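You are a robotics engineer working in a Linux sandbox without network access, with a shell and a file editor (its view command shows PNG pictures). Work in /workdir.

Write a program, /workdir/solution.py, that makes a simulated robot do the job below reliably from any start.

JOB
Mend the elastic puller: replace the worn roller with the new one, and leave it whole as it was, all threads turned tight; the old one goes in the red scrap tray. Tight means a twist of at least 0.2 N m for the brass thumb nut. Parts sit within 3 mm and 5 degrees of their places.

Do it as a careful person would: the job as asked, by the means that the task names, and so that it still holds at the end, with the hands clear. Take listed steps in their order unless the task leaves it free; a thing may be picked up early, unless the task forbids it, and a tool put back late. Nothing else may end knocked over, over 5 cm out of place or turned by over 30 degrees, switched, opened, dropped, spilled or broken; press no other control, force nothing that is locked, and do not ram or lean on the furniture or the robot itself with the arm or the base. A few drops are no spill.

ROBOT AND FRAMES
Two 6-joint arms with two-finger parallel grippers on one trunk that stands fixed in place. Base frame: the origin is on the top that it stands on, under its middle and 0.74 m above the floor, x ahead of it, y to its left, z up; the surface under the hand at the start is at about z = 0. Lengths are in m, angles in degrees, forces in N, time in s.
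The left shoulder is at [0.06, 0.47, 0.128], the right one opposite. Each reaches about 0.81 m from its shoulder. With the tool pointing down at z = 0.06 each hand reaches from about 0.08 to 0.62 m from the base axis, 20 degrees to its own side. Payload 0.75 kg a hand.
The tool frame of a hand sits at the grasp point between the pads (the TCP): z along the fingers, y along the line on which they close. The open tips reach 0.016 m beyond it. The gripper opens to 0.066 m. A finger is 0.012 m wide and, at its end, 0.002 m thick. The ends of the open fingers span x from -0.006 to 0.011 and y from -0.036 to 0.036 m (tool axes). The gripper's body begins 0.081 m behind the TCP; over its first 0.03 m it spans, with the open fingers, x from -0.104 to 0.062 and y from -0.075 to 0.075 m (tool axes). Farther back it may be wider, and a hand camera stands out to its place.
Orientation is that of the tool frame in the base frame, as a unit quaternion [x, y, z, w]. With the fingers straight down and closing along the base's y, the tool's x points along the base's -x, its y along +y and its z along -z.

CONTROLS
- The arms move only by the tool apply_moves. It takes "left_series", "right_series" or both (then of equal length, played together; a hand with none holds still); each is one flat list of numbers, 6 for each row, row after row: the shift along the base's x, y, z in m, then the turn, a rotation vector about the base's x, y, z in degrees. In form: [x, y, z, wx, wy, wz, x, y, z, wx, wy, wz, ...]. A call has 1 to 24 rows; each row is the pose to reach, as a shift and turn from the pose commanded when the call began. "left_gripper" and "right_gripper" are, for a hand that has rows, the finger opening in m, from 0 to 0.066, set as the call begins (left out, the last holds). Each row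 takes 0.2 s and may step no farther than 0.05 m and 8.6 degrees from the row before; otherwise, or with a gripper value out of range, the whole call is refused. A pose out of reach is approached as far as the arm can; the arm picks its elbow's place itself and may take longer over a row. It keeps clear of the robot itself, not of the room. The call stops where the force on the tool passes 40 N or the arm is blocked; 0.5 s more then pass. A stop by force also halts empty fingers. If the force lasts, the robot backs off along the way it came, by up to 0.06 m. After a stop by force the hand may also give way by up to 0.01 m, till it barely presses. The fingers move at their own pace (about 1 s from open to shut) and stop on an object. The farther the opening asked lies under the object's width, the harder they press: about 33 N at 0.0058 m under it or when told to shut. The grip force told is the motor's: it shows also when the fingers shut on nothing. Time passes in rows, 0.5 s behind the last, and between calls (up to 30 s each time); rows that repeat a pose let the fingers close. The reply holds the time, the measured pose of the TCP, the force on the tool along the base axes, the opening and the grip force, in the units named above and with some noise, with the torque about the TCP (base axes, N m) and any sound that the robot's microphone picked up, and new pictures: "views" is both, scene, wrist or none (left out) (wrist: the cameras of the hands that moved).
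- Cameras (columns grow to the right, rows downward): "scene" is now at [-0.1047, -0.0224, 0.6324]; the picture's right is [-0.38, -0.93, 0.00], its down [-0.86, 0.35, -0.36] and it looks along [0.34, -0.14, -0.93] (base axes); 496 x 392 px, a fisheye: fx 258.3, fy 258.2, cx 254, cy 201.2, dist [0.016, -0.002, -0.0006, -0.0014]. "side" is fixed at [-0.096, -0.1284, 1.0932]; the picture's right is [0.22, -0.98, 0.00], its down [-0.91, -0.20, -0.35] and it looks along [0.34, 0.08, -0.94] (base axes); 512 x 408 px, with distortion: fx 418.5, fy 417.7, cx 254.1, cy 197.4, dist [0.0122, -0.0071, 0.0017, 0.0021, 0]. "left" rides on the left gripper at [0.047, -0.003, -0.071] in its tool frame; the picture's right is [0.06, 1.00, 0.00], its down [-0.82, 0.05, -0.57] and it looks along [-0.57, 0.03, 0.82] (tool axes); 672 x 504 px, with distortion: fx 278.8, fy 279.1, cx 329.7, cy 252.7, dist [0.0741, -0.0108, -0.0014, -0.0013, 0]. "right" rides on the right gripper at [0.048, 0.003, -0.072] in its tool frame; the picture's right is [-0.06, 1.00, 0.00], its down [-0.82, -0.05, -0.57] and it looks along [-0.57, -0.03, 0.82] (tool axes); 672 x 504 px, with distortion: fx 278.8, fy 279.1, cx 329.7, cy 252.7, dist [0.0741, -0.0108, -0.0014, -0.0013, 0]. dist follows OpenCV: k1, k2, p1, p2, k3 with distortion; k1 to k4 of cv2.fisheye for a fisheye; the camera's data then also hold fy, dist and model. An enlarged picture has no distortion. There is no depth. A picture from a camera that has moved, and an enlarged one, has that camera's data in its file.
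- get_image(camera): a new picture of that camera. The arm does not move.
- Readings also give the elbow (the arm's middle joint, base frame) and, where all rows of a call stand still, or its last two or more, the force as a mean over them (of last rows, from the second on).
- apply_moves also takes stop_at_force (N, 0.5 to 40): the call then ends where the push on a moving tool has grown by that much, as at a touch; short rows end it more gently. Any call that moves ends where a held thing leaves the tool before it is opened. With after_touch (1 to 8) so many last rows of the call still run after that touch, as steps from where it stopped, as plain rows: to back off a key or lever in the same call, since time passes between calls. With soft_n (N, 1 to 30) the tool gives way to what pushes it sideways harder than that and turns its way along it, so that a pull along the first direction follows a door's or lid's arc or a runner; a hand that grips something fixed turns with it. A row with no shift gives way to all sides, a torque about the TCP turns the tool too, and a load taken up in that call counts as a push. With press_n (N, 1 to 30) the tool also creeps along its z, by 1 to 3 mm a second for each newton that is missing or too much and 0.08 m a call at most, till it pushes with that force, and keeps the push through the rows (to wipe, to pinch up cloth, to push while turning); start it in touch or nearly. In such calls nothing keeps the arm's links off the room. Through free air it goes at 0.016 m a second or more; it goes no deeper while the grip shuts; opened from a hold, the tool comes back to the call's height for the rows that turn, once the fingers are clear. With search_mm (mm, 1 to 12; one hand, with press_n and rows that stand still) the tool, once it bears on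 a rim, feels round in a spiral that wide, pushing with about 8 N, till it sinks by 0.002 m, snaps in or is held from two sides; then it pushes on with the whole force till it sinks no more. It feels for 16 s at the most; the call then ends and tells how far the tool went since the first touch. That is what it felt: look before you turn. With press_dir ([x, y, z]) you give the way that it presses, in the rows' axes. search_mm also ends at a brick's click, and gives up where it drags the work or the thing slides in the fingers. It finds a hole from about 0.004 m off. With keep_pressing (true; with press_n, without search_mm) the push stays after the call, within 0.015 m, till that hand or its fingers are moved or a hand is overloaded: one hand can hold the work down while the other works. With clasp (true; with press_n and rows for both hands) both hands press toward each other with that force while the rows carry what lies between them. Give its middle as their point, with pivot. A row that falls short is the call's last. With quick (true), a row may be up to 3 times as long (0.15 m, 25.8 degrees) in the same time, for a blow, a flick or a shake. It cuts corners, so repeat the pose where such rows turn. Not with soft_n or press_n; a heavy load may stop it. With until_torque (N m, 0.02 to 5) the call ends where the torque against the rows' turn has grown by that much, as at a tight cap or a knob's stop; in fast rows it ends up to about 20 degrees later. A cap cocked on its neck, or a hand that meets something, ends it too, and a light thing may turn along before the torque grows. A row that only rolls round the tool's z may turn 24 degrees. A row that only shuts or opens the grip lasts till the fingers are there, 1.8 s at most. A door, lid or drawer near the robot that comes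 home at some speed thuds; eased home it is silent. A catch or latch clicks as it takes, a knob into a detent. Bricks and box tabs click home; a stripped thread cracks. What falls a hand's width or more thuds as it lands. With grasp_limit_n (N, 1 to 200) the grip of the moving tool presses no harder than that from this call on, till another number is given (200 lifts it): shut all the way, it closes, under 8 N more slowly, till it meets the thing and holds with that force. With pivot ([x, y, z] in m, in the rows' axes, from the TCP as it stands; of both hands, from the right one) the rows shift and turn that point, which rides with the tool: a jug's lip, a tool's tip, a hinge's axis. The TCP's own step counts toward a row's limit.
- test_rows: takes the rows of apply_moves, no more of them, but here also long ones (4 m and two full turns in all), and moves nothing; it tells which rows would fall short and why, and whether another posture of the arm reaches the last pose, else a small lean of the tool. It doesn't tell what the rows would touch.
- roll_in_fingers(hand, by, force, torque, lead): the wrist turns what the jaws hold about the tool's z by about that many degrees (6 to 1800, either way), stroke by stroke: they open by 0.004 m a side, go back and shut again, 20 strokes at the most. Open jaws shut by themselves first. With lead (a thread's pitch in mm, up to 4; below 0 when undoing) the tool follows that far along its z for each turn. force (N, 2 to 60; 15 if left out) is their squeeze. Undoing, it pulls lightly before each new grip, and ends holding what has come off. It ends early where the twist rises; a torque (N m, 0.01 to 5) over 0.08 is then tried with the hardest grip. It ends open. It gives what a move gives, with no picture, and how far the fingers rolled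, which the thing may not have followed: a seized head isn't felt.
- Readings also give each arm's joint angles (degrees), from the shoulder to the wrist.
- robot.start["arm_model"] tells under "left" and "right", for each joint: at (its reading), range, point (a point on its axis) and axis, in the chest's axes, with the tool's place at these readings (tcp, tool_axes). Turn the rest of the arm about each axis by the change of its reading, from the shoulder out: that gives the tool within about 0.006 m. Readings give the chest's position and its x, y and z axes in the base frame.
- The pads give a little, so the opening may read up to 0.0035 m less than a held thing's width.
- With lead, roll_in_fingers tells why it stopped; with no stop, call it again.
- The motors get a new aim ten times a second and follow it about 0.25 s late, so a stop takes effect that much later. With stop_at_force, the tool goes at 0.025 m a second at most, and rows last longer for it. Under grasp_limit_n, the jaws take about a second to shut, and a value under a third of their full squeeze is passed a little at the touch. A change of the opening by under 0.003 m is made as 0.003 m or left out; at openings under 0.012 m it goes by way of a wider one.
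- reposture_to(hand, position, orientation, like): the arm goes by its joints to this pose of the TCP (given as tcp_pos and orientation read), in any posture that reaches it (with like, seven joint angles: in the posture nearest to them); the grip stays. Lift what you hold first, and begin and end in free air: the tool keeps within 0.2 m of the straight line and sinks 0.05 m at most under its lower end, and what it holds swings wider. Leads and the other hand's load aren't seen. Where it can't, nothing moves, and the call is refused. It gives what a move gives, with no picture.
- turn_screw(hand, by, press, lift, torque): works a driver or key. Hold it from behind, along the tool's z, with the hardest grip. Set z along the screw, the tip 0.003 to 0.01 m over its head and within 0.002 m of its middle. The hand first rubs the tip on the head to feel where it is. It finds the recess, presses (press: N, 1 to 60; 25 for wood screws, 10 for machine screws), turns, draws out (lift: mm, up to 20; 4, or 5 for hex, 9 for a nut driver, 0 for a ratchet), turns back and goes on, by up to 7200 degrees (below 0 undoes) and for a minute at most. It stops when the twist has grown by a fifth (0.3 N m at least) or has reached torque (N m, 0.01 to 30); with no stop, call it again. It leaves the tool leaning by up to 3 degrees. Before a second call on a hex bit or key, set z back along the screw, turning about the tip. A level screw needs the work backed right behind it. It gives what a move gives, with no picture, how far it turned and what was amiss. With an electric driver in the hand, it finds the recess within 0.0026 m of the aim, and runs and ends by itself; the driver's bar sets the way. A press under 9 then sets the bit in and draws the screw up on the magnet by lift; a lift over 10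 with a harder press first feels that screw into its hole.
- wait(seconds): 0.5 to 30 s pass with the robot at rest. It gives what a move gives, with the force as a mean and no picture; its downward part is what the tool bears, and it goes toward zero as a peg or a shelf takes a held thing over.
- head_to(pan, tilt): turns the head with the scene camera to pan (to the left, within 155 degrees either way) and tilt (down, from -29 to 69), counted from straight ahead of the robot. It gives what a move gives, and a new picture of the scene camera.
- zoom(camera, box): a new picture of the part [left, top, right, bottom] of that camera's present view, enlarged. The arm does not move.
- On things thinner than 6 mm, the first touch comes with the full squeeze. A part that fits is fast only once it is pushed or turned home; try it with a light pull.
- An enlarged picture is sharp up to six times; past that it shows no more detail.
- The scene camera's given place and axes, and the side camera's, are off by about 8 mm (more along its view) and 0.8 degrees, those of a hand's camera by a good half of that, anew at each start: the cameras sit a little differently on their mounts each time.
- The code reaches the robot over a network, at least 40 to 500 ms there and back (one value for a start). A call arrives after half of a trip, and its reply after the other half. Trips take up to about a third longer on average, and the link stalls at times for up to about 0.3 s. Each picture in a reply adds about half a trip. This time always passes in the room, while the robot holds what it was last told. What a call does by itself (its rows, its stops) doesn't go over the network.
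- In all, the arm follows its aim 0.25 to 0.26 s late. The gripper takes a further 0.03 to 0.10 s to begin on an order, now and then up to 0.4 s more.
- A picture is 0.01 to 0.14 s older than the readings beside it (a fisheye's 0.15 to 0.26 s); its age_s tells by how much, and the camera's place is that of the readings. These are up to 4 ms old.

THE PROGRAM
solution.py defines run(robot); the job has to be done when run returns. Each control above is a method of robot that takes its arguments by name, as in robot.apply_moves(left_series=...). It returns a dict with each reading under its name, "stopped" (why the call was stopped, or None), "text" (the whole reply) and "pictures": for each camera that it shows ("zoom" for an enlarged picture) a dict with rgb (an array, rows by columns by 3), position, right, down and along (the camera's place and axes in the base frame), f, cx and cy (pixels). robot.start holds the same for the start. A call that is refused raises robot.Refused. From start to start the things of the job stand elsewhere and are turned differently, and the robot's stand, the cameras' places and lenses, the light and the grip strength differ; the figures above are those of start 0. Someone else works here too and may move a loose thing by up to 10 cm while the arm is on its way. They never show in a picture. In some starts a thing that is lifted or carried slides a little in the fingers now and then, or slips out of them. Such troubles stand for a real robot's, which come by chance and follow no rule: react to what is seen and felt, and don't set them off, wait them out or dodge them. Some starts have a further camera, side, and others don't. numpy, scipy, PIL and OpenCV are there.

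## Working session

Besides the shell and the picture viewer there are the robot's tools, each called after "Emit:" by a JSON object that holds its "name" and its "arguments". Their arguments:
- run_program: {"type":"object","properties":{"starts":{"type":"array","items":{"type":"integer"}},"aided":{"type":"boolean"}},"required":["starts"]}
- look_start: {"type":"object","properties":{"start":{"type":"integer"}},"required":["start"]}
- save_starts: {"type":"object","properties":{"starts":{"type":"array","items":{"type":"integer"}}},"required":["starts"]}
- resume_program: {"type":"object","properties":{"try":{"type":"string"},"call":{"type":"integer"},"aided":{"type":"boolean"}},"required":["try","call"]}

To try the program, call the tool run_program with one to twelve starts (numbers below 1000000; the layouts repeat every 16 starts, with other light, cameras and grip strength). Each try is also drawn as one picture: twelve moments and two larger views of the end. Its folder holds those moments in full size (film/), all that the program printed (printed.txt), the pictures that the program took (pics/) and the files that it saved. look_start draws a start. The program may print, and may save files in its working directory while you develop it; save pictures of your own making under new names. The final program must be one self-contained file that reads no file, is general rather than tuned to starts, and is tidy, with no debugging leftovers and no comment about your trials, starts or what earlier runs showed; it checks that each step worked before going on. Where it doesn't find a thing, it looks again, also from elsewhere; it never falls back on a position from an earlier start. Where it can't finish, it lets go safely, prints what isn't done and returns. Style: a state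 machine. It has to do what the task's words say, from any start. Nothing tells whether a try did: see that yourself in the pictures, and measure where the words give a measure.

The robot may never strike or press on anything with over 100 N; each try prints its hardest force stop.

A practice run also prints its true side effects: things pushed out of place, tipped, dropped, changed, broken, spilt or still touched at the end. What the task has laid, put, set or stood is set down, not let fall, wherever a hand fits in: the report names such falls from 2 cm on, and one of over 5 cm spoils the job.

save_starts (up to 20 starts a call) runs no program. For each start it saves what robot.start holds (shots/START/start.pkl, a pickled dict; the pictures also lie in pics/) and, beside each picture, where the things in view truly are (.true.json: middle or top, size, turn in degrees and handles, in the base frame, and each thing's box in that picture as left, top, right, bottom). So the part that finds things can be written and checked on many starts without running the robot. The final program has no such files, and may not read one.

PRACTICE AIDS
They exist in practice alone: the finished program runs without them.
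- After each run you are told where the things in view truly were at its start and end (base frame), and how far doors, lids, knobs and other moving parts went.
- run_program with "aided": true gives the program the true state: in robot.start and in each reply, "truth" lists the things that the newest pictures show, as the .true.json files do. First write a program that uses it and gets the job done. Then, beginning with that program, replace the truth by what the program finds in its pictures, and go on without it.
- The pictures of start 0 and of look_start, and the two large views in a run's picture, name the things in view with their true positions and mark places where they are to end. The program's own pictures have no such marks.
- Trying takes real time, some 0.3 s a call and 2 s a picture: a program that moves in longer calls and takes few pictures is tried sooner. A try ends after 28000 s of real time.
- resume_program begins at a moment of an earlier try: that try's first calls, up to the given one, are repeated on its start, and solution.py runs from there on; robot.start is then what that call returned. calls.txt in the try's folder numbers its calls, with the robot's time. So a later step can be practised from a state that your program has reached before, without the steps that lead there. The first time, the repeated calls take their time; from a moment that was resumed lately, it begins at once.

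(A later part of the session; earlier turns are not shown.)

```bash
cd /workdir; cat src/50_scene.py; cat dev/hooks.py dev/chaos.py
```

```text
# ---------------------------------------------------------------- finding things by their colour

HUES = {"red": (5, 24, 0.35, 9), "orange": (-45, 18, 0.45, 9), "brown": (-35, 25, 0.2, -0.3),
        "yellow": (-82, 18, 0.4, 9), "blue": (140, 35, 0.3, 9)}
BENCH_TO_GREY = np.array([0.10, 0.125, 0.0])


def bench_tint(views):
    """The commonest greenish tint in the part of these views that the fingers leave free."""
    samples = np.vstack([view.tints[:view.height // 3:3, ::3].reshape(-1, 3) for view in views])
    green = (-samples[:, :2].mean(1)).clip(0.01, 0.15)
    counts, reds, blues = np.histogram2d(*samples[:, :2].T, 120, [(-0.6, 0.6)] * 2, weights=green ** 2)
    red, blue = np.unravel_index(cv2.GaussianBlur(counts, (0, 0), 1.5).argmax(), counts.shape)
    return np.median(samples[norm(samples[:, :2] - [reds[red], blues[blue]], axis=1) < 0.04], axis=0)


def coloured(tint, colour):
    """Which of these tints, taken relative to the bench's, are of a colour."""
    if colour == "bench":
        return (tint[..., :2].mean(-1) < 0.04) & (np.abs(tint[..., 0] - tint[..., 1]) < 0.16) & (tint[..., 2] > -1.3)
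    red, blue, light = np.moveaxis(tint - BENCH_TO_GREY, -1, 0)
    strength = np.hypot(red, blue)
    if colour == "white":
        return (strength < 0.1) & (light > -0.4)
    if colour == "black":
        return (strength < 0.16) & (red + blue > -0.12) & (light < -0.3)
    hue, leeway, least, lightest = HUES[colour]
    return (np.abs(wrap(np.arctan2(blue, red) / DEG - hue)) < leeway) & (strength > least) & (light < lightest)


def level_grid(xs, ys, z, cell):
    """Points of a level grid; its rows run along x and its columns along y."""
    x, y = np.meshgrid(np.arange(*xs, cell), np.arange(*ys, cell), indexing="ij")
    return np.dstack([x, y, 0 * x + z]).astype(float)


def within(points, half):
    """Which points lie over a disc or, where `half` has two sizes, over a rectangle."""
    if half[0] == half[1]:
        return norm(points[..., :2], axis=-1) <= half[0]
    return (np.abs(points[..., :2]) <= half).all(-1)


def footprint(half, yaw, cell, size):
    span = (-size * cell, size * cell + 0.1)
    return within(level_grid(span, span, 0, cell) @ rot(UP * yaw * DEG), half).astype(np.float32)


def stripes(mask, cell):
    """What of a mask belongs to stripes and fields that are longer than any round part."""
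    lines = (footprint(np.array([cell / 2, 38]), yaw, cell, 13).astype(np.uint8) for yaw in range(0, 180, 10))
    return np.max([cv2.morphologyEx(mask.astype(np.uint8), cv2.MORPH_OPEN, line) for line in lines], 0)


def likely_places(mask, cell, half, count):
    """Where a mask fills a footprint and not its surroundings: a list of (merit, row, column, yaw)."""
    half, merits = np.array(half, float), []
    size, yaws = int((norm(half) + 19) / cell), [0] if half[0] == half[1] else range(-90, 90, 6)
    for yaw in yaws:
        inner = footprint(half, yaw, cell, size)
        outer = footprint(half + 13, yaw, cell, size) - footprint(half + 5, yaw, cell, size)
        kernel = inner / inner.sum() - 0.6 * outer / outer.sum()
        merits.append(cv2.filter2D(mask.astype(np.float32), -1, kernel, borderType=cv2.BORDER_CONSTANT))
    best, turn, places = np.max(merits, 0), np.argmax(merits, 0), []
    for _ in range(count):
        _, merit, _, (column, row) = cv2.minMaxLoc(best)
        places.append((merit, row, column, yaws[turn[row, column]]))
        cv2.circle(best, (column, row), int(half.max() / cell) + 2, -1, -1)
    return places


def puller_guesses(view, puller):
    """Poses in the base frame where a view from the head shows something like the puller, the likeliest first."""
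    grid = level_grid((60, 600), (-500, 300), 113, 3)
    pixels = view.project(carry(inv(view.told), grid.reshape(-1, 3))).reshape(*grid.shape[:2], 2)
    colours = view.sample(view.smooth, pixels) + 20
    blue = ((np.log(colours[..., 2] / colours[..., 0]) - 0.3) / 0.5).clip(0, 1) * view.shows(pixels)
    fits = [search(view, puller, [inv(view.told) @ upright(*grid[row, column, :2], 0, yaw + flip)], spread([15, 15, 8], [1, 1, 6]), 6)
            for merit, row, column, yaw in likely_places(blue, 3, (13, 45), 3) if merit > 0.15 for flip in (0, 180)]
    places = [view.told @ fit.seen for fit in sorted(fits, key=lambda fit: -fit.share) if fit.share > 0.5]
    return [upright(*place[:2, 3], 0, yaw_of(place)) for place in places]


# ---------------------------------------------------------------- what is known of the bench

class Scene:
    """The puller, its parts, the tray, and a map of the bench round them.

    Its views are those of the hand's camera, with their `camera` pose in the world and the hand's `covers`.
    """

    CELL, XS, YS = 3.0, (-420, 330), (-450, 360)
    GAP = 28.0

    def __init__(self):
        self.frame, self.parts, self.built = frame_shape(), make_parts(), {}
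        self.tray = Thing("scrap tray", tray_shape(), "red", (54.7, 45), 30, 180)
        self.grid = level_grid(self.XS, self.YS, 0, self.CELL)
        self.bare, self.heights = np.zeros(self.grid.shape[:2], bool), np.zeros(self.grid.shape[:2])
        self.robot, self.tint = None, None

    def puller(self, but=None):
        """The frame with the parts that are on it."""
        fitted = tuple(part.fitted and part is not but for part in self.parts)
        if fitted not in self.built:
            shape = self.frame
            for part in (part for part, on in zip(self.parts, fitted) if on):
                shape = shape.plus(part.shape, part.home[:3, 3])
            self.built[fitted] = shape
        return self.built[fitted]

    def loose(self, but=None):
        """The things that lie about at known places."""
        things = [self.tray] + [part for part in self.parts if not part.fitted]
        return [thing for thing in things if thing.pose is not None and thing is not but]

    def covers(self, view, but):
        world = inv(view.camera)
        others = [(thing.shape, world @ thing.pose, 0.0) for thing in self.loose(but)]
        return view.covers + [(self.puller(but), world, 0.0)] + others

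    def hides(self, eye, points, but):
        hidden = self.puller().hides(eye, points, -0.5)
        for thing in self.loose(but):
            hidden |= thing.shape.hides(carry(inv(thing.pose), eye), carry(inv(thing.pose), points), -0.5)
        return hidden

    def over_tray(self, points, margin=0.0):
        return self.tray.pose is not None and within(carry(inv(self.tray.pose), points), self.tray.half - margin)

    def in_tray(self, place, margin=0.0):
        return self.over_tray(place[:3, 3], margin)

    def suits(self, thing, tint, points):
        """Which of these tints, seen at these points, suit a thing. In the tray, brass mirrors the red and looks orange."""
        return coloured(tint, thing.colour) | (coloured(tint, "orange") & (thing.colour == "yellow" and self.over_tray(points)))

    def footprints(self, margin, but=None):
        taken = within(self.grid + [9, 0, 0], np.array([43, 94]) + margin)
        for thing in self.loose(but):
            taken |= within(carry(inv(thing.spot(thing.pose)), self.grid), thing.half + margin)
        return taken

    def tints_at(self, view, z, covers=None):
        """A view's tints, relative to the bench's, laid out on the map at height z; and where they count."""
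        small = self.grid[::2, ::2].reshape(-1, 3) + UP * z
        ahead = carry(inv(view.camera), small)
        open_ = view.shows(view.project(ahead)) & (ahead[:, 2] > 0.55 * norm(ahead, axis=1))
        open_[open_] = ~covered(ahead[open_], covers or view.covers + [(self.puller(), inv(view.camera), 1.0)])
        open_ = open_.reshape(self.grid[::2, ::2].shape[:2]).repeat(2, 0).repeat(2, 1)
        pixels = view.project(carry(inv(view.camera), self.grid.reshape(-1, 3) + UP * z))
        return view.sample(view.tints, pixels.reshape(*open_.shape, 2)) - self.tint, open_

    def chart(self, views):
        """Maps where the bench is bare. Tape counts as bare."""
        self.tint = bench_tint(views) if self.tint is None else self.tint
        self.bare[:] = False
        for view in views:
            tint, open_ = self.tints_at(view, 0)
            flat = (open_ & (coloured(tint, "bench") | coloured(tint, "yellow"))).astype(np.uint8)
            flat = cv2.morphologyEx(cv2.medianBlur(flat, 3), cv2.MORPH_CLOSE, np.ones((3, 3)))
            self.bare |= cv2.morphologyEx(flat, cv2.MORPH_OPEN, np.ones((5, 5))) > 0
        _, labels, sizes, _ = cv2.connectedComponentsWithStats((self.bare | self.footprints(10)).astype(np.uint8))
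        self.bare &= sizes[labels, cv2.CC_STAT_AREA] > 1000

    def raise_heights(self):
        """What is neither bare nor known is taken to rise steeply from its rim, as a leaning leaflet does."""
        strange = ~(self.bare | self.footprints(14))
        depth = cv2.distanceTransform(strange.astype(np.uint8), cv2.DIST_L2, 3) * self.CELL
        self.heights = (2.0 * depth).clip(0, 270)

    def cell_of(self, points):
        index = ((points[..., :2] - [self.XS[0], self.YS[0]]) / self.CELL).round().astype(int)
        return tuple(np.moveaxis(index.clip(0, np.array(self.bare.shape) - 1), -1, 0))

    def gap(self, points, but):
        """How near these points come to a known thing."""
        gaps = [self.puller(but).distance(points).min(), self.robot.distance(points).min()]
        return min(gaps + [thing.shape.distance(carry(inv(thing.pose), points)).min() for thing in self.loose(but)])

    def clearance(self, points, but):
        """How near these points come to anything but the bench."""
        heights = self.heights[self.cell_of(points)]
        return min(self.gap(points, but), np.where(heights > 12, 0.45 * (points[:, 2] - heights), 99).min())

    def colour_share(self, thing, place, views):
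        """How much of what these views would show of a thing at a place has its colour."""
        points, right, total = carry(place, thing.core), 0, 0
        for view in views:
            ahead = carry(inv(view.camera), points)
            pixels = view.project(ahead)
            open_ = view.shows(pixels) & (ahead[:, 2] > 25) & ~covered(ahead, self.covers(view, thing))
            right += (self.suits(thing, view.sample(view.tints, pixels[None])[0] - self.tint, points) & open_).sum()
            total += open_.sum()
        return right / max(total, 5)

    def borne_out(self, thing, view, fit):
        """Whether a fit has enough edges. Brass mirrors what is round it, so fewer will do where its colour is right."""
        if fit.sound or thing.colour != "yellow" or fit.share < 0.45:
            return fit.sound
        return self.colour_share(thing, view.camera @ fit.seen, [view]) > 0.8

    def locate(self, thing, view, guess, shift, radius):
        """Fits a thing near a guessed pose, whose height and tilt it keeps; gives its pose in the world and the fit."""
        spin = {0: 0, 90: 45, 180: 6}[thing.period] if tilt_of(guess) < 20 else 0
        axes = np.kron(np.eye(2), guess[:3, :3])
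        prior = axes.T @ spread((shift, shift, 0.7), (0.7, 0.7, 6)) @ axes
        guesses = spun(inv(view.camera) @ guess, range(-spin, spin + 1, 6))
        fit = search(view.by_redness() if thing is self.tray else view, thing.shape, guesses, prior, radius, self.covers(view, thing))
        seen = view.camera @ fit.seen
        turn = rot(UP * rotvec(seen[:3, :3] @ guess[:3, :3].T)[2])
        return pose((*seen[:2, 3], guess[2, 3]), turn @ guess[:3, :3]), fit

    def any_way(self, part, view, spot, step, radius):
        """Fits a part that lies about a spot in an unknown attitude; gives a pose and a fit for each tilt."""
        world, covers = inv(view.camera), self.covers(view, part)
        fits = [search(view, part.shape, [world @ part.stood(attitude, spot) for attitude in group], spread(6, 8), radius, covers, 2)
                for group in part.attitudes(step)]
        return [(view.camera @ fit.seen, fit) for fit in fits]

    def examine(self, part, views):
        """The pose near a part's last one, in any attitude, that suits two close views best; None if none suits both."""
        found, last = [], part.spot(part.pose)
        for first, second in (views, views[::-1]):
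            near = [spot for _, spot in self.patches(part, first) if 5 < norm((spot - last)[:3, 3]) < 35]
            for place, fit in (option for spot in [last] + near[:1] for option in self.any_way(part, first, spot, 15, 35)):
                if self.borne_out(part, first, fit):
                    there = search(second, part.shape, [inv(second.camera) @ place], 0.1 * fit.info + spread(6, 8), 8,
                                   self.covers(second, part), 2)
                    place = second.camera @ there.seen
                    back = Fit(first, part.shape, inv(first.camera) @ place, spread(0.2, 0.2), self.covers(first, part), (2.5, 1.5))
                    if self.borne_out(part, second, there) and self.borne_out(part, first, back) and self.stands_free(part, place):
                        found.append((there.count * there.share + back.count * back.share, place))
        return self.settled(part, max(found, key=lambda entry: entry[0])[1]) if found else None

    def settled(self, part, place):
        """A part that is nearly flat is taken to be flat, and one near the bench or the tray's floor to lie on it."""
        spot = part.spot(place)
        level = TRAY_FLOOR if self.in_tray(spot) else 0.0
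        spot = at_height(spot, level) if abs(spot[2, 3] - level) < 3 else spot
        if part.two_faced and tilt_of(place) > 90:
            place = place @ tipped(180)
        flat = abs(wrap(tilt_of(place), 180)) < 5
        return part.stood(tipped(180 * round(tilt_of(place) / 180)) if flat else pose(turn=(inv(spot) @ place)[:3, :3]), spot)

    def stands_free(self, thing, place):
        """Whether a thing could be at this place: in no part, and with bench or known things round it."""
        middle = carry(place, [UP * thing.height / 2])
        for other in self.parts if thing is not self.tray else []:
            there = other.home if other.fitted else other.pose
            if other is not thing and there is not None and other.shape.distance(carry(inv(there), middle))[0] < 3:
                return False
        local = carry(inv(thing.spot(place)), self.grid)
        rim = within(local, thing.half + 24) & ~within(local, thing.half + 12)
        return (self.bare | self.footprints(6, thing))[rim].mean() > 0.4

    def patches(self, thing, view):
        """Where a view shows a thing's colour and size on the bench, in the tray or on the puller: a list of (merit, spot)."""
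        found = []
        for level in (0,) if thing is self.tray else (0, PLATE_TOP, 105):
            tint, open_ = self.tints_at(view, level + thing.height * (0.6 if thing is self.tray else 0.9))
            open_ &= level == 0 or within(self.grid + [9, 0, 0], np.array([43, 75]) + thing.half[1])
            mask = self.suits(thing, tint, self.grid) & open_
            if thing.period != 180:
                mask = mask - 0.7 * stripes(mask, self.CELL)
            for merit, row, column, yaw in likely_places(mask, self.CELL, thing.half, 4):
                spot = upright(*self.grid[row, column, :2], level, yaw)
                if merit > 0.25:
                    found.append((merit, raised(spot, TRAY_FLOOR) if self.in_tray(spot) else spot))
        return found

    def sightings(self, thing, view):
        """Poses in which a view seems to show a thing: a list of (merit, pose)."""
        found = []
        for merit, spot in self.patches(thing, view):
            if thing is self.tray:
                options = [self.locate(thing, view, guess, 8, 10) for guess in spun(spot, (0, 90))]
            else:
                options = self.any_way(thing, view, spot, 30, 10)
            found += [((fit.share + fit.all_round) * fit.count ** 0.25 * merit ** 0.5, place) for place, fit in options
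                      if fit.share > 0.55 and fit.count > 30 and self.stands_free(thing, place)]
        return found

    def candidates(self, thing, views):
        """Distinct poses in which a thing may lie, the likeliest first. All views that show a pose have a say on it."""
        places = []
        for merit, place in sorted((entry for view in views for entry in self.sightings(thing, view)), key=lambda entry: -entry[0]):
            if all(norm((thing.spot(place) - thing.spot(other))[:2, 3]) > 25 for _, other in places):
                places.append((merit * self.colour_share(thing, place, views) ** 0.5, place))
        return [place for merit, place in sorted(places, key=lambda entry: -entry[0]) if merit > 1]

    def is_still_there(self, thing, views):
        fits = (self.locate(thing, view, thing.pose, 1, 2) for view in views)
        return any(fit.share > 0.7 and fit.count > 30 and norm((place - thing.pose)[:3, 3]) < 3 for place, fit in fits)

    def find(self, things, views):
        """Maps the bench and looks for those of the things that are not where they were; gives those that no view shows."""
        lost = [thing for thing in things if thing.pose is None or not thing.sure or not self.is_still_there(thing, views)]
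        for thing in lost:
            thing.pose, thing.sure = None, False
        self.chart(views)
        for thing in lost:
            thing.pose, *thing.other_poses = self.candidates(thing, views)[:4] or [None]
        self.raise_heights()
        self.tell_apart([thing for thing in lost if thing.pose is not None])
        return [thing for thing in lost if thing.pose is None]

    @staticmethod
    def tell_apart(things):
        """Of two things or two ends that look alike, each is taken to be the one that has moved least."""
        def way(thing, other):
            return norm((thing.left_at - other.pose)[:3, 3])

        for a, b in combinations(things, 2):
            if a.colour == b.colour and way(a, b) + way(b, a) < way(a, a) + way(b, b):
                a.pose, b.pose = b.pose, a.pose
        for thing in things:
            if thing.period == 180 and abs(wrap(yaw_of(thing.pose) - yaw_of(thing.left_at))) > 90:
                thing.pose = thing.pose @ upright(0, 0, 0, 180)

    def lift_of(self, part, view):
        """How high over its place a view shows a part on its pin; None if it does not show it there."""
        turns = range(-45, 45, 15) if part.period == 90 else [0]
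        lifts = np.arange(0, part.pin_top - part.home[2, 3] + 2, 4)
        guesses = [inv(view.camera) @ part.home @ upright(0, 0, lift, turn) for lift in lifts for turn in turns]
        prior = spread((0.6, 0.6, 30), (0.7, 0.7, 40 if part.period == 90 else 3))
        fit = search(view, part.shape, guesses, prior, 3, self.covers(view, part), 5)
        place = inv(part.home) @ view.camera @ fit.seen
        return place[2, 3] if fit.share > 0.6 and norm(place[:2, 3]) < 2.5 and place[2, 3] > -2 else None

    def is_clear(self, view, part, place):
        """Whether a view shows bare bench round a place; the map takes note of what is not."""
        tint, open_ = self.tints_at(view, 0, [(shape, where, 4.0) for shape, where, _ in self.covers(view, part)])
        spot = open_ & within(carry(inv(part.spot(place)), self.grid), part.half + 16)
        taken = (spot & ~coloured(tint, "bench") & ~coloured(tint, "yellow")).astype(np.uint8)
        taken = cv2.morphologyEx(taken, cv2.MORPH_OPEN, np.ones((3, 3))) > 0
        self.bare &= ~taken
        return not taken.any()

    def tray_spots(self):
        shifts = sorted(((x, y) for x in (0, -12, 12, -24, 24) for y in (0, -12, 12)), key=norm)
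        return [self.tray.pose @ pose((x, y, TRAY_FLOOR)) for x, y in shifts]

    def parking_spots(self, part):
        """Spots at which a part would stand free on the bench, the nearest to the puller first."""
        taken = (~self.bare | self.footprints(0, part)).astype(np.float32)
        size, places = int((norm(part.half) + 1.5 * self.GAP) / self.CELL), []
        for yaw in (0, 90) if part.period == 180 else (0,):
            kernel = footprint(part.half + self.GAP, yaw, self.CELL, size)
            free = cv2.filter2D(taken, -1, kernel, borderType=cv2.BORDER_REPLICATE) < 3
            places += [(x, y, yaw) for x, y, _ in self.grid[::4, ::4][free[::4, ::4]]]
        places.sort(key=lambda place: np.hypot(*place[:2]) + 1.5 * max(place[0] + 20, 0) + 1.5 * max(place[1] - 40, 0))
        return [upright(x, y, 0, yaw) for x, y, yaw in places]




# ======== dev hooks
import pickle,os,sys,traceback,time
np.set_printoptions(linewidth=220,precision=2,suppress=True)
class Counted:
    def __init__(s,r,n=0): s._r=r;s.n=n;s.start=r.start;s.Refused=r.Refused
    def __getattr__(s,k):
        f=getattr(s._r,k)
        def g(**a):
            s.n+=1;r=f(**a)
            ex=[l for l in r['text'].split('\n') if l.startswith(('heard','stop'))]
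            if ex or r['stopped']: print('  !call',s.n,k,ex,r['stopped'])
            return r
        return g
def wrap_method(cls,name,after):
    f=getattr(cls,name)
    def g(s,*a,**k):
        r=f(s,*a,**k);after(s,r,*a,**k);return r
    g.__name__=name;setattr(cls,name,g)
DEV={}
def F(h): return 'F%s T%.2f w%.1f g%.0f'%(np.array(h.reply['right_ft_force']),h.reply['right_torque'][2],h.width,h.reply['right_finger_force'])
def _look(j,v,*a,**k):
    h=j.hand;n=j.robot.n;c=h.calibration
    cv2.imwrite(f'v{n:03d}.png',v.rgb[:,:,::-1])
    pickle.dump(dict(lens=dict(f=v.focal[0],fy=v.focal[1],cx=v.centre[0],cy=v.centre[1],dist=v.dist),tool=h.tool,seat=c.seat(),width=h.width,base=c.base(),seen=v.fit.seen,hold=j.hold,grasped=j.grasped,part=j.part and j.part.name,fitted=[p.fitted for p in j.scene.parts],poses=[p.pose for p in j.scene.parts+[j.scene.tray]],tint=j.scene.tint),open(f'v{n:03d}.pkl','wb'))
    print('  look',n,'%.2f n%d'%(v.fit.share,v.fit.count),'res',(inv(v.fit.seen)@inv(c.seat())-h.tool)[:3,3],'at',h.tool[:3,3],'yaw %.0f'%yaw_of(h.tool))
wrap_method(Job,'look',_look)
FITS=[];_search=search
def search(*a,**k):
    f=_search(*a,**k);FITS.append(f);del FITS[:-3];return f
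def _held(j,v,*a):
    slid=j.grasped is j.hold;f=FITS[-1 if slid else -2]
    print('  held %.2f'%f.share,j.hold[:3,3],'vs grasp',motion_to(j.grasped,j.hold)/[1,1,1,DEG,DEG,DEG],'w%.1f'%j.hand.width,'n %d/%d lean %.1f'%(FITS[-2].count,FITS[-1].count,180-tilt_of(j.hold)),'\n  * SLID' if slid else '')
wrap_method(Job,'look_at_held',_held)
wrap_method(Scene,'lift_of',lambda s,r,p,v: print('  lift',p.name,r))
wrap_method(Job,'slide',lambda j,r,g,*a: print('  slide',r,'miss',(j.hand.tool-g)[:3,3],F(j.hand)))
wrap_method(Job,'dip',lambda j,r,d: print('  dip %.1f'%d,(j.hand.tool@j.hold)[:3,3],F(j.hand)))
wrap_method(Job,'line_up',lambda j,r,*a: print('  lined',(j.hand.tool@j.hold)[:3,3],'tilt %.1f'%tilt_of(j.hand.tool@j.hold),F(j.hand)))
wrap_method(Job,'close_on',lambda j,r,*a: print('  grip',j.hand.tool[:3,3],F(j.hand)))
wrap_method(Job,'comes_along',lambda j,r,*a: print('  along',r,j.hand.tool[:3,3],F(j.hand)))
wrap_method(Job,'survey',lambda j,r: print('  found',[(t.name,t.spot(t.pose)[:3,3].round(),round(yaw_of(t.pose)),'tilt %.0f'%tilt_of(t.pose),t.sure,len(t.other_poses)) for t in j.scene.loose()]))
wrap_method(Scene,'examine',lambda s,r,p,v: print('  * examined' if r is None or tilt_of(r)>1 else '  examined',p.name,r is not None and (p.spot(r)[:3,3],'tilt %.0f yaw %.0f'%(tilt_of(r),yaw_of(r)))))
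wrap_method(Job,'calibrate',lambda j,r: print('  cal',j.hand.calibration.errors/Calibration.UNITS,j.hand.bias/DEG,j.hand.band/DEG))
wrap_method(Job,'turn_home',lambda j,r,d: print('  turn_home %.2f drag %.2f j6 %.0f'%(r,np.median(d),j.hand.joints[5]/DEG),j.hand.tool[:3,3],F(j.hand)))
wrap_method(Hand,'shake',lambda h,r,wiggle=0: print('  shake %.1f'%(wiggle/DEG),h.tool[:3,3],F(h)))
wrap_method(Hand,'drive',lambda h,r,*a,**k: abs(h.push)>7 and print('  push',h.tool[:3,3],F(h)))
_locate=Scene.locate
def locate(s,thing,view,guess,shift,radius,**k):
    p,f=_locate(s,thing,view,guess,shift,radius,**k)
    if shift==5: print('  locate',thing.name,'%.2f n%d'%(f.share,f.count),p[:3,3],'d',(p-guess)[:3,3],'yaw %.1f'%yaw_of(p))
    return p,f
Scene.locate=locate
_go=Hand.go
def go(h,goal,*a,**k):
    n=h.robot.n;r=_go(h,goal,*a,**k)
    if not r or h.robot.n-n>10: print('  go',r,h.robot.n-n,(h.tool-goal)[:3,3])
    return r
Hand.go=go
def checkpoint(j):
    r=j.robot;st=j.state;j.robot=j.hand.robot=None;j.state=st.__name__;rep=j.hand.reply;j.hand.reply=None;b=j.scene.built;j.scene.built={}
    class P(pickle.Pickler):
        def persistent_id(s,o): return o.__name__ if isinstance(o,type) and globals().get(o.__name__) is o and o.__module__==Job.__module__ else None
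        def reducer_override(s,o):
            if type(o).__module__==Job.__module__ and not isinstance(o,type) and hasattr(o,'__dict__') and not callable(o): return (object.__new__,(type(o),),o.__dict__)
            return NotImplemented
    with open(f'c{r.n:04d}.pkl','wb') as f: P(f).dump(j)
    j.robot=j.hand.robot=r;j.state=st;j.hand.reply=rep;j.scene.built=b
def upgrade(j):
    new=Scene()
    for t,u in zip(j.scene.parts+[j.scene.tray],new.parts+[new.tray]):
        if not hasattr(t,'sure'): t.sure=t.pose is not None and t is not j.scene.tray;t.other_poses=[]
        for k,v in u.__dict__.items():
            if k in ('shape','corners','core','grasp') or k not in t.__dict__: setattr(t,k,v)
    j.scene.frame=new.frame
    for k,v in dict(drags=0,towed=np.zeros(3)).items(): j.__dict__.setdefault(k,v)
def restore(robot,run,n):
    class U(pickle.Unpickler):
        def persistent_load(s,k): return globals()[k]
    j=U(open(f'/workdir/runs/{run}/c{n:04d}.pkl','rb')).load()
    upgrade(j)
    j.robot=j.hand.robot=Counted(robot,n);j.state=getattr(j,j.state);j.hand.reply=robot.start
    return j
def run(robot):
    out=sys.stdout;sys.stdout=open('log.txt','w',buffering=1)
    try:
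        mine=RESUME if not isinstance(RESUME,list) else next(r for r in RESUME if r[0].split('_')[1]==os.getcwd().split('_')[-1])
        j=restore(robot,*mine) if mine else Job(Counted(robot))
        if 'patch' in globals(): patch(j)
        t=time.time()
        while j.state:
            checkpoint(j);print('==',j.robot.n,j.state.__name__,j.part and j.part.name,'t=%.0f real %.0f'%(j.hand.reply['clock'],time.time()-t))
            if j.state.__name__ in STOP: break
            j.step()
        print('== END',j.robot.n,'setbacks',j.setbacks)
    except Exception: traceback.print_exc(file=sys.stdout);print('CRASH',traceback.format_exc()[-300:],file=out)
    finally: sys.stdout=out
CH={'left':3}
_travel=Job.travel
def travel(j,goal,height=Job.CRUISE):
    h=j.hand;rng=CH.setdefault('rng',np.random.default_rng(int(os.getcwd().split('start')[-1])+SEED))
    name=j.state.__name__
    if j.hold is None or name not in('set_down','put_on') or not CH['left'] or CH.get('part') is j.part or rng.random()>CHANCE: return _travel(j,goal,height)
    CH['left']-=1;CH['part']=j.part
    def drive(s,route,free=True,**o):
        del Hand.drive;Hand.drive=keep
        k=int(rng.integers(2,max(3,len(route)-2)))
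        s.send(list(route[1:k]-s.bias));print('* CHAOS drop',j.part.name,name,s.tool[:3,3])
        s.send(list(route[k:k+3]-s.bias)or[s.aim],j.part.opening+10);s.grip(0)
        raise Setback('dropped on purpose')
    keep=Hand.drive;Hand.drive=drive
    try: _travel(j,goal,height)
    finally: Hand.drive=keep
Job.travel=travel
SEED,CHANCE=1000,0.25
```

```bash
cd /workdir; cat src/20_models.py; cat dev/surveys.py | head -80; cat dev/loops2.py
```

```text
# ---------------------------------------------------------------- the things, as they are made
# The world's frame is the puller's own: origin on the bench under the shaft, y along the bridge,
# the idler on the -x side. A loose thing has its origin in the middle of its underside.

STUD_Y, STUD_TOP, SHAFT_TOP, PLATE_TOP, PULLER_TOP = 54.0, 124.1, 130.0, 63.5, 137.0
TRAY_FLOOR = 4.0
STROKE_LEAD = 1.04
TIP, PAD_X, PAD_Z = 16.0, 3.7, 11.0
WIDE_OPEN = 66.0


def frame_shape():
    shape, xs, ys, feet, square = Shape(), (-51.55, 33.6), (-75.25, 75.25), (-46.0, 28.0), (-5.0, 5.0)
    shape.box(xs, ys, (54.4, PLATE_TOP)).rectangle(xs, ys, PLATE_TOP, 3, 2.5).rectangle(xs, ys, 54.4, 3, 3)
    shape.cylinder(10.9, PLATE_TOP, 89.9, -33.0, edges=["top"]).cylinder(8.0, PLATE_TOP, 65.3, edges=["top"])
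    shape.box(square, square, (65.3, 89.1)).rectangle(square, square, 89.1, 0.8, 1.5)
    shape.cylinder(3.9, 91.0, SHAFT_TOP - 1.5, edges=["sides"]).cylinder(2.83, SHAFT_TOP - 1.5, SHAFT_TOP, edges=["top"])
    for side in (-1, 1):
        shape.cylinder(2.65, PLATE_TOP, 94.0, -28.3, side * 44.0, edges=["top", "sides"])
        shape.cylinder(7.83, PLATE_TOP, 106.0, 0, side * STUD_Y, edges=["top", "sides"])
        shape.cylinder(3.82, 106.0, STUD_TOP - 1, 0, side * STUD_Y, edges=["sides"])
        shape.cylinder(3.02, STUD_TOP - 1, STUD_TOP, 0, side * STUD_Y, edges=["top"])
        shape.box(feet, (side * 68, side * 75.25), (0, 54.4)).box(feet, (side * 68, side * 94.1), (0, 4))
        shape.line((feet[0] + 2, side * 94.1, 4), (feet[1] - 2, side * 94.1, 4), 4)
        for x in feet:
            shape.line((x, side * 80, 4), (x, side * 93, 4), 4)
        for x in (-36.6, 16.0):
            shape.cylinder(5.0, 4, 9.7, x, side * 84.3, edges=[]).ring(2.15, 9.7, x, side * 84.3)
    return shape


def wheel_shape():
    shape = Shape(plain=True, marks=[0], enough=0.42).ring(4.3, 0)
    return shape.cylinder(14.86, 0, 16.5).cylinder(13.5, 16.5, 18, edges=["top"])


def nut_shape():
    shape = Shape().cylinder(7.5, 0, 8.2, edges=["foot", "sides"]).cylinder(12.67, 8.2, 17.7, edges=["foot", "sides"])
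    return shape.cylinder(12.5, 17.7, 18, edges=["top"]).ring(4.46, 18).ring(4.46, 0)


def bridge_shape():
    shape, xs, ys = Shape(), (-13, 13), (-68, 68)
    shape.box(xs, ys, (0, 10)).rectangle(xs, ys, 10, 7).rectangle(xs, ys, 0, 7)
    for z in (0, 10):
        shape.ring(4.36, z).ring(4.23, z, 0, STUD_Y).ring(4.23, z, 0, -STUD_Y)
    return shape


def flange_shape():
    shape = Shape(plain=True, enough=0.42).cylinder(23.0, 0.4, 11.3, edges=["foot", "sides"])
    return shape.cylinder(22.6, 0, 12, edges=["top"]).ring(4.5, 12).ring(4.5, 0)


def roller_shape(radius, edges):
    shape, bore = Shape().cylinder(radius, 0.5, 25.3, edges=edges), (-5.2, 5.2)
    for z in (0, 26):
        shape.ring(13.15, z).rectangle(bore, bore, z, 0.8, 1.0)
    return shape.cylinder(19.45, 0, 26, edges=["top"])


def tray_shape():
    shape, xs, ys = Shape(plain=True), (-54.7, 54.7), (-45.0, 45.0)
    shape.box(xs, ys, (0, 0.5)).rectangle(xs, ys, 30, 8, 3).rectangle(xs, ys, 0, 8, 4)
    for side in (-1, 1):
        shape.box((side * 52, side * 54.7), ys, (0, 30)).box(xs, (side * 42.3, side * 45), (0, 30))
    return shape


def finger_shape(width):
    shape = Shape()
    for side in (-1, 1):
        def at(x, y, z):
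            return x, side * (width / 2 + y), z
        shape.line(at(7.6, -0.07, TIP), at(-0.2, -0.07, TIP), 0.5)
        shape.line(at(-1.18, -0.07, TIP), at(-21.61, 5.58, -40), 1.7)
        shape.line(at(8.59, 1.91, TIP), at(14.71, 14.72, -14), 1.2)
    return shape


def finger_corners(width, side):
    tip = [(-1.2, 0, TIP), (8.6, 0, TIP), (8.6, 2, TIP), (-1.2, 2, TIP)]
    root = [(-29, 7, -60), (21, 7, -60), (24, 34, -60), (-29, 34, -60)]
    return np.array([(x, side * (width / 2 + y), z) for x, y, z in tip + root])


def finger_bulk(width):
    """What the fingers hide from the hand's camera."""
    shape = Shape()
    for side in (-1, 1):
        shape.solids.append(Solid(finger_corners(width, side)))
        shape.box((-29, 22), (side * (width / 2 + 16), side * 90), (-62, -20))
    return shape


def hand_points(width):
    """Points on the skin of the fingers, the rail, the housing, the camera and the wrist, in the tool's frame."""
    points = [(x, y, z) for x in (-35, 35) for y in (-35, 35) for z in range(-230, -100, 20)]
    for side in (-1, 1):
        corners = finger_corners(width, side)
        for share in (0, 0.06, 0.13, 0.22, 0.33, 0.45, 0.6, 0.8, 1):
            ring = corners[:4] + share * (corners[4:] - corners[:4])
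            points += [*ring, *(ring + np.roll(ring, 1, 0)) / 2]
    for xs, ys, zs in (((-33, 33), (-75, 75), [-81]), ((-104, -45), (-28, 28), [-81, -125]), ((38, 62), (-12, 14), [-65])):
        xs, ys = (np.linspace(a, b, int((b - a) / 10) + 2) for a, b in (xs, ys))
        points += [(x, y, z) for x in xs for y in ys for z in zs]
    return np.array(points)


class Thing:
    """Something loose, which looks the same when turned by `period`.

    `pose` is where it was last seen, or None. Until that is `sure`, it may as well be at one of the `other_poses`.
    """

    def __init__(self, name, shape, colour, half, height, period):
        self.name, self.shape, self.colour = name, shape, colour
        self.half, self.height, self.period = np.broadcast_to(half, 2), height, period
        self.corners = np.vstack([solid.corners for solid in shape.solids])
        self.core = 0.8 * self.corners + 0.1 * height * UP
        self.pose, self.sure, self.other_poses, self.left_at = None, False, [], np.eye(4)

    def spot(self, place):
        """The level frame that lies under the thing's middle and touches it from below."""
        middle = carry(place, UP * self.height / 2)
        return upright(*middle[:2], carry(place, self.corners)[:, 2].min(), yaw_of(place))

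    def stood(self, attitude, spot):
        """The thing's pose when it stands on a spot in this attitude."""
        place = spot @ attitude
        return pose((spot - self.spot(place))[:3, 3]) @ place


class Part(Thing):
    """A part of the puller. It is gripped with the TCP at `grasp`; `home` is its place, on a pin that ends at `pin_top`.

    It is `fitted` while it is on that pin, `lift` over its place, and `fast` once it is seated or tight there.
    A `two_faced` one may go either side up.
    """

    def __init__(self, name, shape, colour, half, height, period, grasp, home, pin_top, two_faced=True):
        super().__init__(name, shape, colour, half, height, period)
        self.grasp, self.home, self.pin_top, self.two_faced = grasp, upright(*home), pin_top, two_faced
        self.width = 2 * self.half[0]
        self.opening = self.width + (9 if period == 90 else 12)
        self.fitted, self.lift, self.fast = True, 0.0, True

    def attitudes(self, step):
        """The ways in which it may lie, about `step` degrees apart, in groups of one tilt."""
        if self.period == 180:
            tilts = [tipped(pitch, (1, 0, 0)) for pitch in range(-60, 61, step)] + [tipped(roll) for roll in (-45, 45, 90)]
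            return [[upright(0, 0, 0, yaw) @ tilt for yaw in range(-18, 19, 6)] for tilt in tilts]
        groups = [[upright(0, 0, 0, yaw) for yaw in range(0, self.period + 1, 6)]]
        for tilt in range(step, (90 if self.two_faced else 180) + 1, step):
            yaws = np.linspace(0, 360, 1 + int(360 * np.sin(tilt * DEG) / step), endpoint=False)
            groups.append([upright(0, 0, 0, yaw) @ tipped(tilt) for yaw in yaws])
        return groups

    def grasp_at(self, place, spin, swing=0.0):
        """The tool's pose for gripping the part at a place: turned by `spin` about its axis and by `swing` off that axis."""
        pad = np.array([PAD_X if abs(swing) > 1 else self.grasp[0], 0, PAD_Z])
        tool = place @ hand_down(0, 0, self.grasp[1] - PAD_Z, spin) @ tipped(swing) @ pose(-pad)
        tips = carry(tool, [finger_corners(self.opening, side)[:4] for side in (-1, 1)])
        return raised(tool, max(0, self.spot(place)[2, 3] + 2 - tips[..., 2].min()))

    def grasps(self, place, leans):
        """Tool poses for gripping it with these leans: a list of (swing, poses), the smallest swing first."""
        if self.period == 180:
            spins = (-90, 90)
        elif abs(place[2, 2]) > 0.96:
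            spins = range(-180, 180, 15)
        else:
            spins = np.arctan2(place[2, 1], place[2, 0]) / DEG + np.array([0, 180])
        groups = {}
        for spin in spins:
            for lean in leans:
                swing = wrap(lean - lean_of(place @ hand_down(0, 0, 0, spin)))
                groups.setdefault(5 * round(abs(swing) / 5), []).append(self.grasp_at(place, spin, swing))
        return sorted(groups.items())


def make_parts():
    """The wheel, two nuts, the bridge, the flange, the worn roller and the new one."""
    parts = [Part("hand wheel", wheel_shape(), "black", 14.9, 18, 0, (2.0, 18), (0, 0, 119), SHAFT_TOP, False)]
    for name, y in (("right thumb nut", -STUD_Y), ("left thumb nut", STUD_Y)):
        parts.append(Part(name, nut_shape(), "yellow", 12.7, 18, 0, (0.0, 23), (0, y, 116), STUD_TOP, False))
    parts.append(Part("bridge", bridge_shape(), "blue", (13, 68), 10, 180, (3.0, 18), (0, 0, 106), SHAFT_TOP))
    parts.append(Part("flange", flange_shape(), "white", 23, 12, 0, (2.5, 18), (0, 0, 92), SHAFT_TOP))
    parts.append(Part("worn roller", roller_shape(19.45, ["foot"]), "brown", 19.5, 26, 90, (2.0, 28), (0, 0, 66), SHAFT_TOP))
    parts.append(Part("new roller", roller_shape(19.95, ["foot", "sides"]), "orange", 20, 26, 90, (2.0, 28), (0, 0, 66), SHAFT_TOP))
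    parts[-1].fitted = parts[-1].fast = False
    return parts


exec(open('/workdir/dev/exams.py').read())
import re
def surveys(pattern):
    out=[]
    for f in sorted(glob.glob(f'/workdir/runs/{pattern}/log.txt')):
        run=f.split('/')[-2];L=open(f).read().split('\n');k=0
        for i,l in enumerate(L):
            if l.startswith('==') and ' survey ' in l:
                e=next(a for a in range(i+1,len(L)) if L[a].startswith('=='));looks=[int(x.split()[1]) for x in L[i:e] if x.startswith('  look')]
                truth={}
                for x in L[e:]:
                    if x.startswith('==') and re.search(' (drag|pick_up|set_down|take_off) ',x): break
                    m=re.search(r'examined (.*) \(array\(\[(.*)\]\), (.*)\)',x)
                    if m: truth.setdefault(m[1],([float(v) for v in m[2].split(',')],m[3]))
                if truth and looks: out.append(dict(run=run,n=int(l.split()[1]),looks=looks,truth=truth))
    return out
__name__='x'
exec(open('/workdir/dev/loops.py').read())
# parts tipped over close to the puller, the tray or the mast
cs=checkpoints();half=int(sys.argv[1]);res=[]
for lay,(run,n) in sorted(cs.items()):
    if lay%2!=half or lay==9: continue
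    for r in range(10):
        rng=np.random.default_rng([lay,r,3]);j=job(run,n);upgrade(j);s=j.scene;s.built={}
        j.order=[j.new,j.flange,j.bridge,*j.nuts,j.wheel];j.keyed={j.new:(0,90,180,270),j.bridge:(0,)}
        s.bare|=within(carry(inv(j.new.pose),s.grid),j.new.half+25)
        k=int(rng.choice([0,1,3,4,5]))
        for p in j.order[:k]: p.fitted=p.fast=True;p.pose=None
        part=j.order[k];part.pose=None
        att=tipped(0) if part is j.flange else tipped(rng.choice([0,90])) if part is j.new else tipped(rng.choice([62,180,0]) if part in j.nuts else rng.choice([0,90,180]))
        for _ in range(3000):
            spot=upright(rng.uniform(-250,100),rng.uniform(-200,160),0,rng.uniform(-180,180));place=part.stood(att,spot)
            g=s.gap(carry(place,part.corners),part)
            if 0.5<g<8 and not s.in_tray(spot) and not within(spot[:3,3]+[9,0,0],np.array([40,90])) and s.bare[s.cell_of(spot[:3,3])]: break
        part.pose=s.settled(part,place);s.raise_heights()
        tr=follow(j,part);res.append(tr[-1])
        if tr[-1]!='ok' or tr.count('drag')>3: print(lay,r,part.name,spot[:2,3].round(),round(tilt_of(place)),tr,flush=True)
print(len(res),res.count('ok'))
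```

```bash
cd /workdir/runs/042_start215; grep -n "CHAOS" log.txt; awk '/^== 6[3-9][0-9] /,/^== 9[0-9][0-9] /' log.txt | grep -v "^  look\|^  go\|^  push" | cut -c1-170 | head -90
```

```text
37:* CHAOS drop hand wheel set_down [ -0.89   1.27 176.86]
170:* CHAOS drop right thumb nut set_down [ -1.64 -55.37 179.24]
298:* CHAOS drop left thumb nut set_down [-53.7   41.12 179.18]
== 651 choose left thumb nut t=1668 real 2045
== 651 examine left thumb nut t=1668 real 2045
  locate scrap tray 0.99 n111 [-157.79  -82.2     0.  ] d [-0.05  0.11  0.  ] yaw 77.9
  * examined left thumb nut (array([-192.46, -107.76,    4.  ]), 'tilt 180 yaw -3')
== 663 choose left thumb nut t=1726 real 2083
== 663 pick_up left thumb nut t=1726 real 2083
== 663 make_room left thumb nut t=1726 real 2088
== 663 drag left thumb nut t=1726 real 2096
  locate scrap tray 0.96 n108 [-157.42  -82.12    0.  ] d [0.38 0.08 0.  ] yaw 78.0
== 674 choose left thumb nut t=1780 real 2130
== 674 examine left thumb nut t=1780 real 2130
  locate scrap tray 0.98 n110 [-157.6   -82.07    0.  ] d [-0.19  0.05  0.  ] yaw 78.0
  * examined left thumb nut (array([-191.73, -108.04,    4.  ]), 'tilt 180 yaw 153')
== 685 choose left thumb nut t=1807 real 2163
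== 685 pick_up left thumb nut t=1807 real 2163
== 685 make_room left thumb nut t=1807 real 2167
== 685 drag left thumb nut t=1807 real 2176
  locate scrap tray 0.79 n106 [-150.27  -66.91    0.  ] d [ 7.33 15.16  0.  ] yaw 77.7
== 695 choose left thumb nut t=1859 real 2215
== 695 examine left thumb nut t=1859 real 2215
  locate scrap tray 0.86 n96 [-150.3   -66.94    0.  ] d [-0.03 -0.03  0.  ] yaw 77.9
  * examined left thumb nut (array([-184.56,  -92.28,    4.  ]), 'tilt 180 yaw -108')
== 707 choose left thumb nut t=1891 real 2248
== 707 pick_up left thumb nut t=1891 real 2248
== 707 make_room left thumb nut t=1891 real 2253
== 707 drag left thumb nut t=1891 real 2266
  locate scrap tray 0.69 n93 [-137.84  -59.96    0.  ] d [12.46  6.97  0.  ] yaw 77.8
== 718 choose left thumb nut t=1944 real 2301
== 718 examine left thumb nut t=1944 real 2301
  locate scrap tray 0.84 n94 [-138.38  -60.12    0.  ] d [-0.54 -0.16  0.  ] yaw 78.3
  * examined left thumb nut (array([-172.3 ,  -85.26,    4.  ]), 'tilt 180 yaw 150')
== 729 choose left thumb nut t=1968 real 2330
== 729 pick_up left thumb nut t=1968 real 2330
== 729 make_room left thumb nut t=1968 real 2333
== 729 drag left thumb nut t=1968 real 2340
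  locate scrap tray 1.00 n96 [-157.7   -80.11    0.  ] d [-19.32 -19.99   0.  ] yaw 78.5
== 739 choose left thumb nut t=2018 real 2368
== 739 examine left thumb nut t=2018 real 2368
  locate scrap tray 0.97 n109 [-158.07  -80.41    0.  ] d [-0.36 -0.3   0.  ] yaw 78.6
  * examined left thumb nut (array([-191.71, -106.39,    4.  ]), 'tilt 180 yaw 147')
== 749 choose left thumb nut t=2041 real 2392
== 749 pick_up left thumb nut t=2041 real 2392
== 749 make_room left thumb nut t=2041 real 2395
== 749 drag left thumb nut t=2041 real 2402
  locate scrap tray 0.84 n113 [-142.69  -75.6     0.  ] d [15.38  4.81  0.  ] yaw 78.9
== 759 choose left thumb nut t=2096 real 2435
== 759 examine left thumb nut t=2096 real 2435
  locate scrap tray 0.94 n105 [-142.88  -75.59    0.  ] d [-0.19  0.01  0.  ] yaw 78.8
  * examined left thumb nut (array([-176.55, -101.5 ,    4.  ]), 'tilt 180 yaw 143')
== 771 choose left thumb nut t=2126 real 2458
== 771 pick_up left thumb nut t=2126 real 2458
== 771 make_room left thumb nut t=2126 real 2462
== 771 drag left thumb nut t=2126 real 2468
  locate scrap tray 0.84 n94 [-135.5   -60.25    0.  ] d [ 7.38 15.34  0.  ] yaw 78.8
== 782 choose left thumb nut t=2177 real 2503
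== 782 examine left thumb nut t=2177 real 2503
  locate scrap tray 0.83 n93 [-135.21  -60.14    0.  ] d [0.29 0.11 0.  ] yaw 78.8
  * examined left thumb nut (array([-168.77,  -85.83,    4.  ]), 'tilt 180 yaw 141')
== 794 choose left thumb nut t=2209 real 2531
== 794 pick_up left thumb nut t=2209 real 2531
== 794 make_room left thumb nut t=2209 real 2534
== 794 drag left thumb nut t=2209 real 2540
  locate scrap tray 1.00 n93 [-156.99  -78.65    0.  ] d [-21.78 -18.51   0.  ] yaw 78.6
== 803 choose left thumb nut t=2254 real 2567
== 803 examine left thumb nut t=2254 real 2567
  locate scrap tray 0.97 n109 [-157.4  -79.1    0. ] d [-0.41 -0.45  0.  ] yaw 78.7
  * examined left thumb nut (array([-191.25, -104.91,    4.  ]), 'tilt 180 yaw -0')
== 813 choose left thumb nut t=2276 real 2592
== 813 pick_up left thumb nut t=2276 real 2592
== 813 make_room left thumb nut t=2276 real 2594
== 813 drag left thumb nut t=2276 real 2600
  locate scrap tray 0.76 n98 [-143.12  -85.72    0.  ] d [14.28 -6.63  0.  ] yaw 79.8
== 825 choose left thumb nut t=2330 real 2636
== 825 examine left thumb nut t=2330 real 2636
  locate scrap tray 0.98 n110 [-142.87  -85.88    0.  ] d [ 0.25 -0.15  0.  ] yaw 79.7
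  * examined left thumb nut (array([-176.13, -112.14,    4.  ]), 'tilt 180 yaw -154')
== 836 choose left thumb nut t=2354 real 2663
== 836 pick_up left thumb nut t=2354 real 2663
== 836 make_room left thumb nut t=2354 real 2666
== 836 drag left thumb nut t=2354 real 2672
  locate scrap tray 0.77 n104 [-135.27  -87.93    0.  ] d [ 7.6  -2.05  0.  ] yaw 82.2
== 846 choose left thumb nut t=2407 real 2707
== 846 examine left thumb nut t=2407 real 2707
  locate scrap tray 0.89 n100 [-135.39  -87.88    0.  ] d [-0.12  0.05  0.  ] yaw 82.1
  * examined left thumb nut (array([-167.27, -115.94,    4.  ]), 'tilt 180 yaw -157')
== 857 choose left thumb nut t=2433 real 2732
== 857 pick_up left thumb nut t=2433 real 2732
== 857 make_room left thumb nut t=2433 real 2739
== 857 drag left thumb nut t=2433 real 2751
  locate scrap tray 1.00 n106 [-156.48  -81.76    0.  ] d [-21.09   6.11   0.  ] yaw 82.0
```

```bash
cd /workdir/runs/042_start214; grep -n "CHAOS" log.txt; awk '/^== 2[6-9][0-9] /,/^== 4[5-9][0-9] /' log.txt | grep -v "^  look\|^  go\|^  push\|choose\|make_room\|pick_up" | cut -c1-200 | head -50; ls | head -5; ls v3*.png | head -30
```

```text
115:* CHAOS drop bridge set_down [ -9.01 -46.64 181.84]
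== 261 take_off bridge t=510 real 581
  grip [  0.61   3.01 123.78] F[0.6 0.2 0.2] T0.02 w25.6 g34
  slide True miss [ 0.11  0.68 -1.02] F[4.3 6.  0.8] T-0.03 w25.6 g33
  held 0.96 [ 3.58  0.06 17.95] vs grasp [-0.06 -0.51 -0.18  0.14  0.04  0.08] w25.6 n 134/134 lean 0.1 
== 274 set_down bridge t=532 real 604
* CHAOS drop bridge set_down [ -9.01 -46.64 181.84]
set_down: dropped on purpose
== 277 recover bridge t=538 real 609
  shake 0.0 [ -18.82 -101.89  185.95] F[ 0.6  1.9 -0.6] T-0.05 w38.0 g0
  lift bridge None
  lift bridge None
== 286 survey bridge t=554 real 625
  found [('scrap tray', array([-115., -106.,    0.]), 88, 'tilt 0', False, 0), ('hand wheel', array([-168.,   -4.,    0.]), -15, 'tilt 0', np.True_, 0), ('right thumb nut', array([ -11., -137.,    0.]
== 303 examine bridge t=591 real 680
  locate scrap tray 0.91 n95 [-114.89 -105.84    0.  ] d [-0.18 -0.17  0.  ] yaw 87.7
  * examined bridge (array([ -91.43, -150.53,    4.  ]), 'tilt 87 yaw -101')
== 314 drag bridge t=630 real 724
  locate scrap tray 0.87 n80 [-114.95 -105.62    0.  ] d [-0.05  0.23  0.  ] yaw 87.7
== 324 examine bridge t=662 real 748
  locate scrap tray 0.88 n82 [-114.72 -105.7     0.  ] d [ 0.23 -0.08  0.  ] yaw 87.7
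  * examined bridge (array([ -91.05, -150.57,    0.46]), 'tilt 87 yaw -102')
== 334 drag bridge t=683 real 786
  locate scrap tray 0.91 n87 [-115.04 -105.79    0.  ] d [-0.32 -0.09  0.  ] yaw 87.7
== 345 examine bridge t=718 real 811
  locate scrap tray 0.90 n85 [-114.78 -105.8     0.  ] d [ 0.26 -0.02  0.  ] yaw 87.7
  * examined bridge (array([ -91.52, -150.5 ,    4.  ]), 'tilt 87 yaw -102')
== 355 drag bridge t=736 real 843
  locate scrap tray 0.90 n87 [-114.99 -105.89    0.  ] d [-0.2  -0.08  0.  ] yaw 87.7
== 365 examine bridge t=768 real 865
  locate scrap tray 0.90 n86 [-114.73 -105.83    0.  ] d [0.25 0.05 0.  ] yaw 87.7
  * examined bridge (array([ -91.28, -150.54,    4.  ]), 'tilt 87 yaw -101')
== 375 drag bridge t=788 real 891
  locate scrap tray 0.89 n88 [-114.96 -105.75    0.  ] d [-0.23  0.08  0.  ] yaw 87.6
== 385 examine bridge t=821 real 914
  locate scrap tray 0.91 n91 [-115.11 -105.76    0.  ] d [-0.15 -0.01  0.  ] yaw 87.6
  * examined bridge (array([-100.68, -148.63,   -1.  ]), 'tilt 87 yaw -102')
== 395 drag bridge t=839 real 940
  locate scrap tray 0.91 n95 [-114.85 -105.86    0.  ] d [ 0.25 -0.1   0.  ] yaw 87.7
== 406 examine bridge t=870 real 963
  locate scrap tray 0.90 n93 [-114.96 -105.65    0.  ] d [-0.1   0.21  0.  ] yaw 87.7
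  * examined bridge (array([ -91.81, -150.41,    4.  ]), 'tilt 87 yaw -101')
== 416 drag bridge t=888 real 986
  locate scrap tray 0.88 n84 [-114.79 -105.82    0.  ] d [ 0.17 -0.16  0.  ] yaw 87.7
== 427 examine bridge t=920 real 1009
  locate scrap tray 0.91 n86 [-114.86 -105.78    0.  ] d [-0.07  0.03  0.  ] yaw 87.7
  * examined bridge (array([ -91.59, -150.69,    4.  ]), 'tilt 87 yaw -102')
== 437 drag bridge t=940 real 1034
  locate scrap tray 0.90 n85 [-114.84 -105.75    0.  ] d [0.02 0.03 0.  ] yaw 87.7
== 449 examine bridge t=976 real 1058
  locate scrap tray 0.91 n85 [-114.94 -105.71    0.  ] d [-0.1   0.04  0.  ] yaw 87.7
c0000.pkl
c0001.pkl
c0018.pkl
c0035.pkl
c0042.pkl
v301.png
v303.png
v309.png
v311.png
v314.png
v324.png
v329.png
v331.png
v334.png
v345.png
v350.png
v352.png
v355.png
v365.png
v370.png
v372.png
v375.png
v385.png
v390.png
v392.png
v395.png
```

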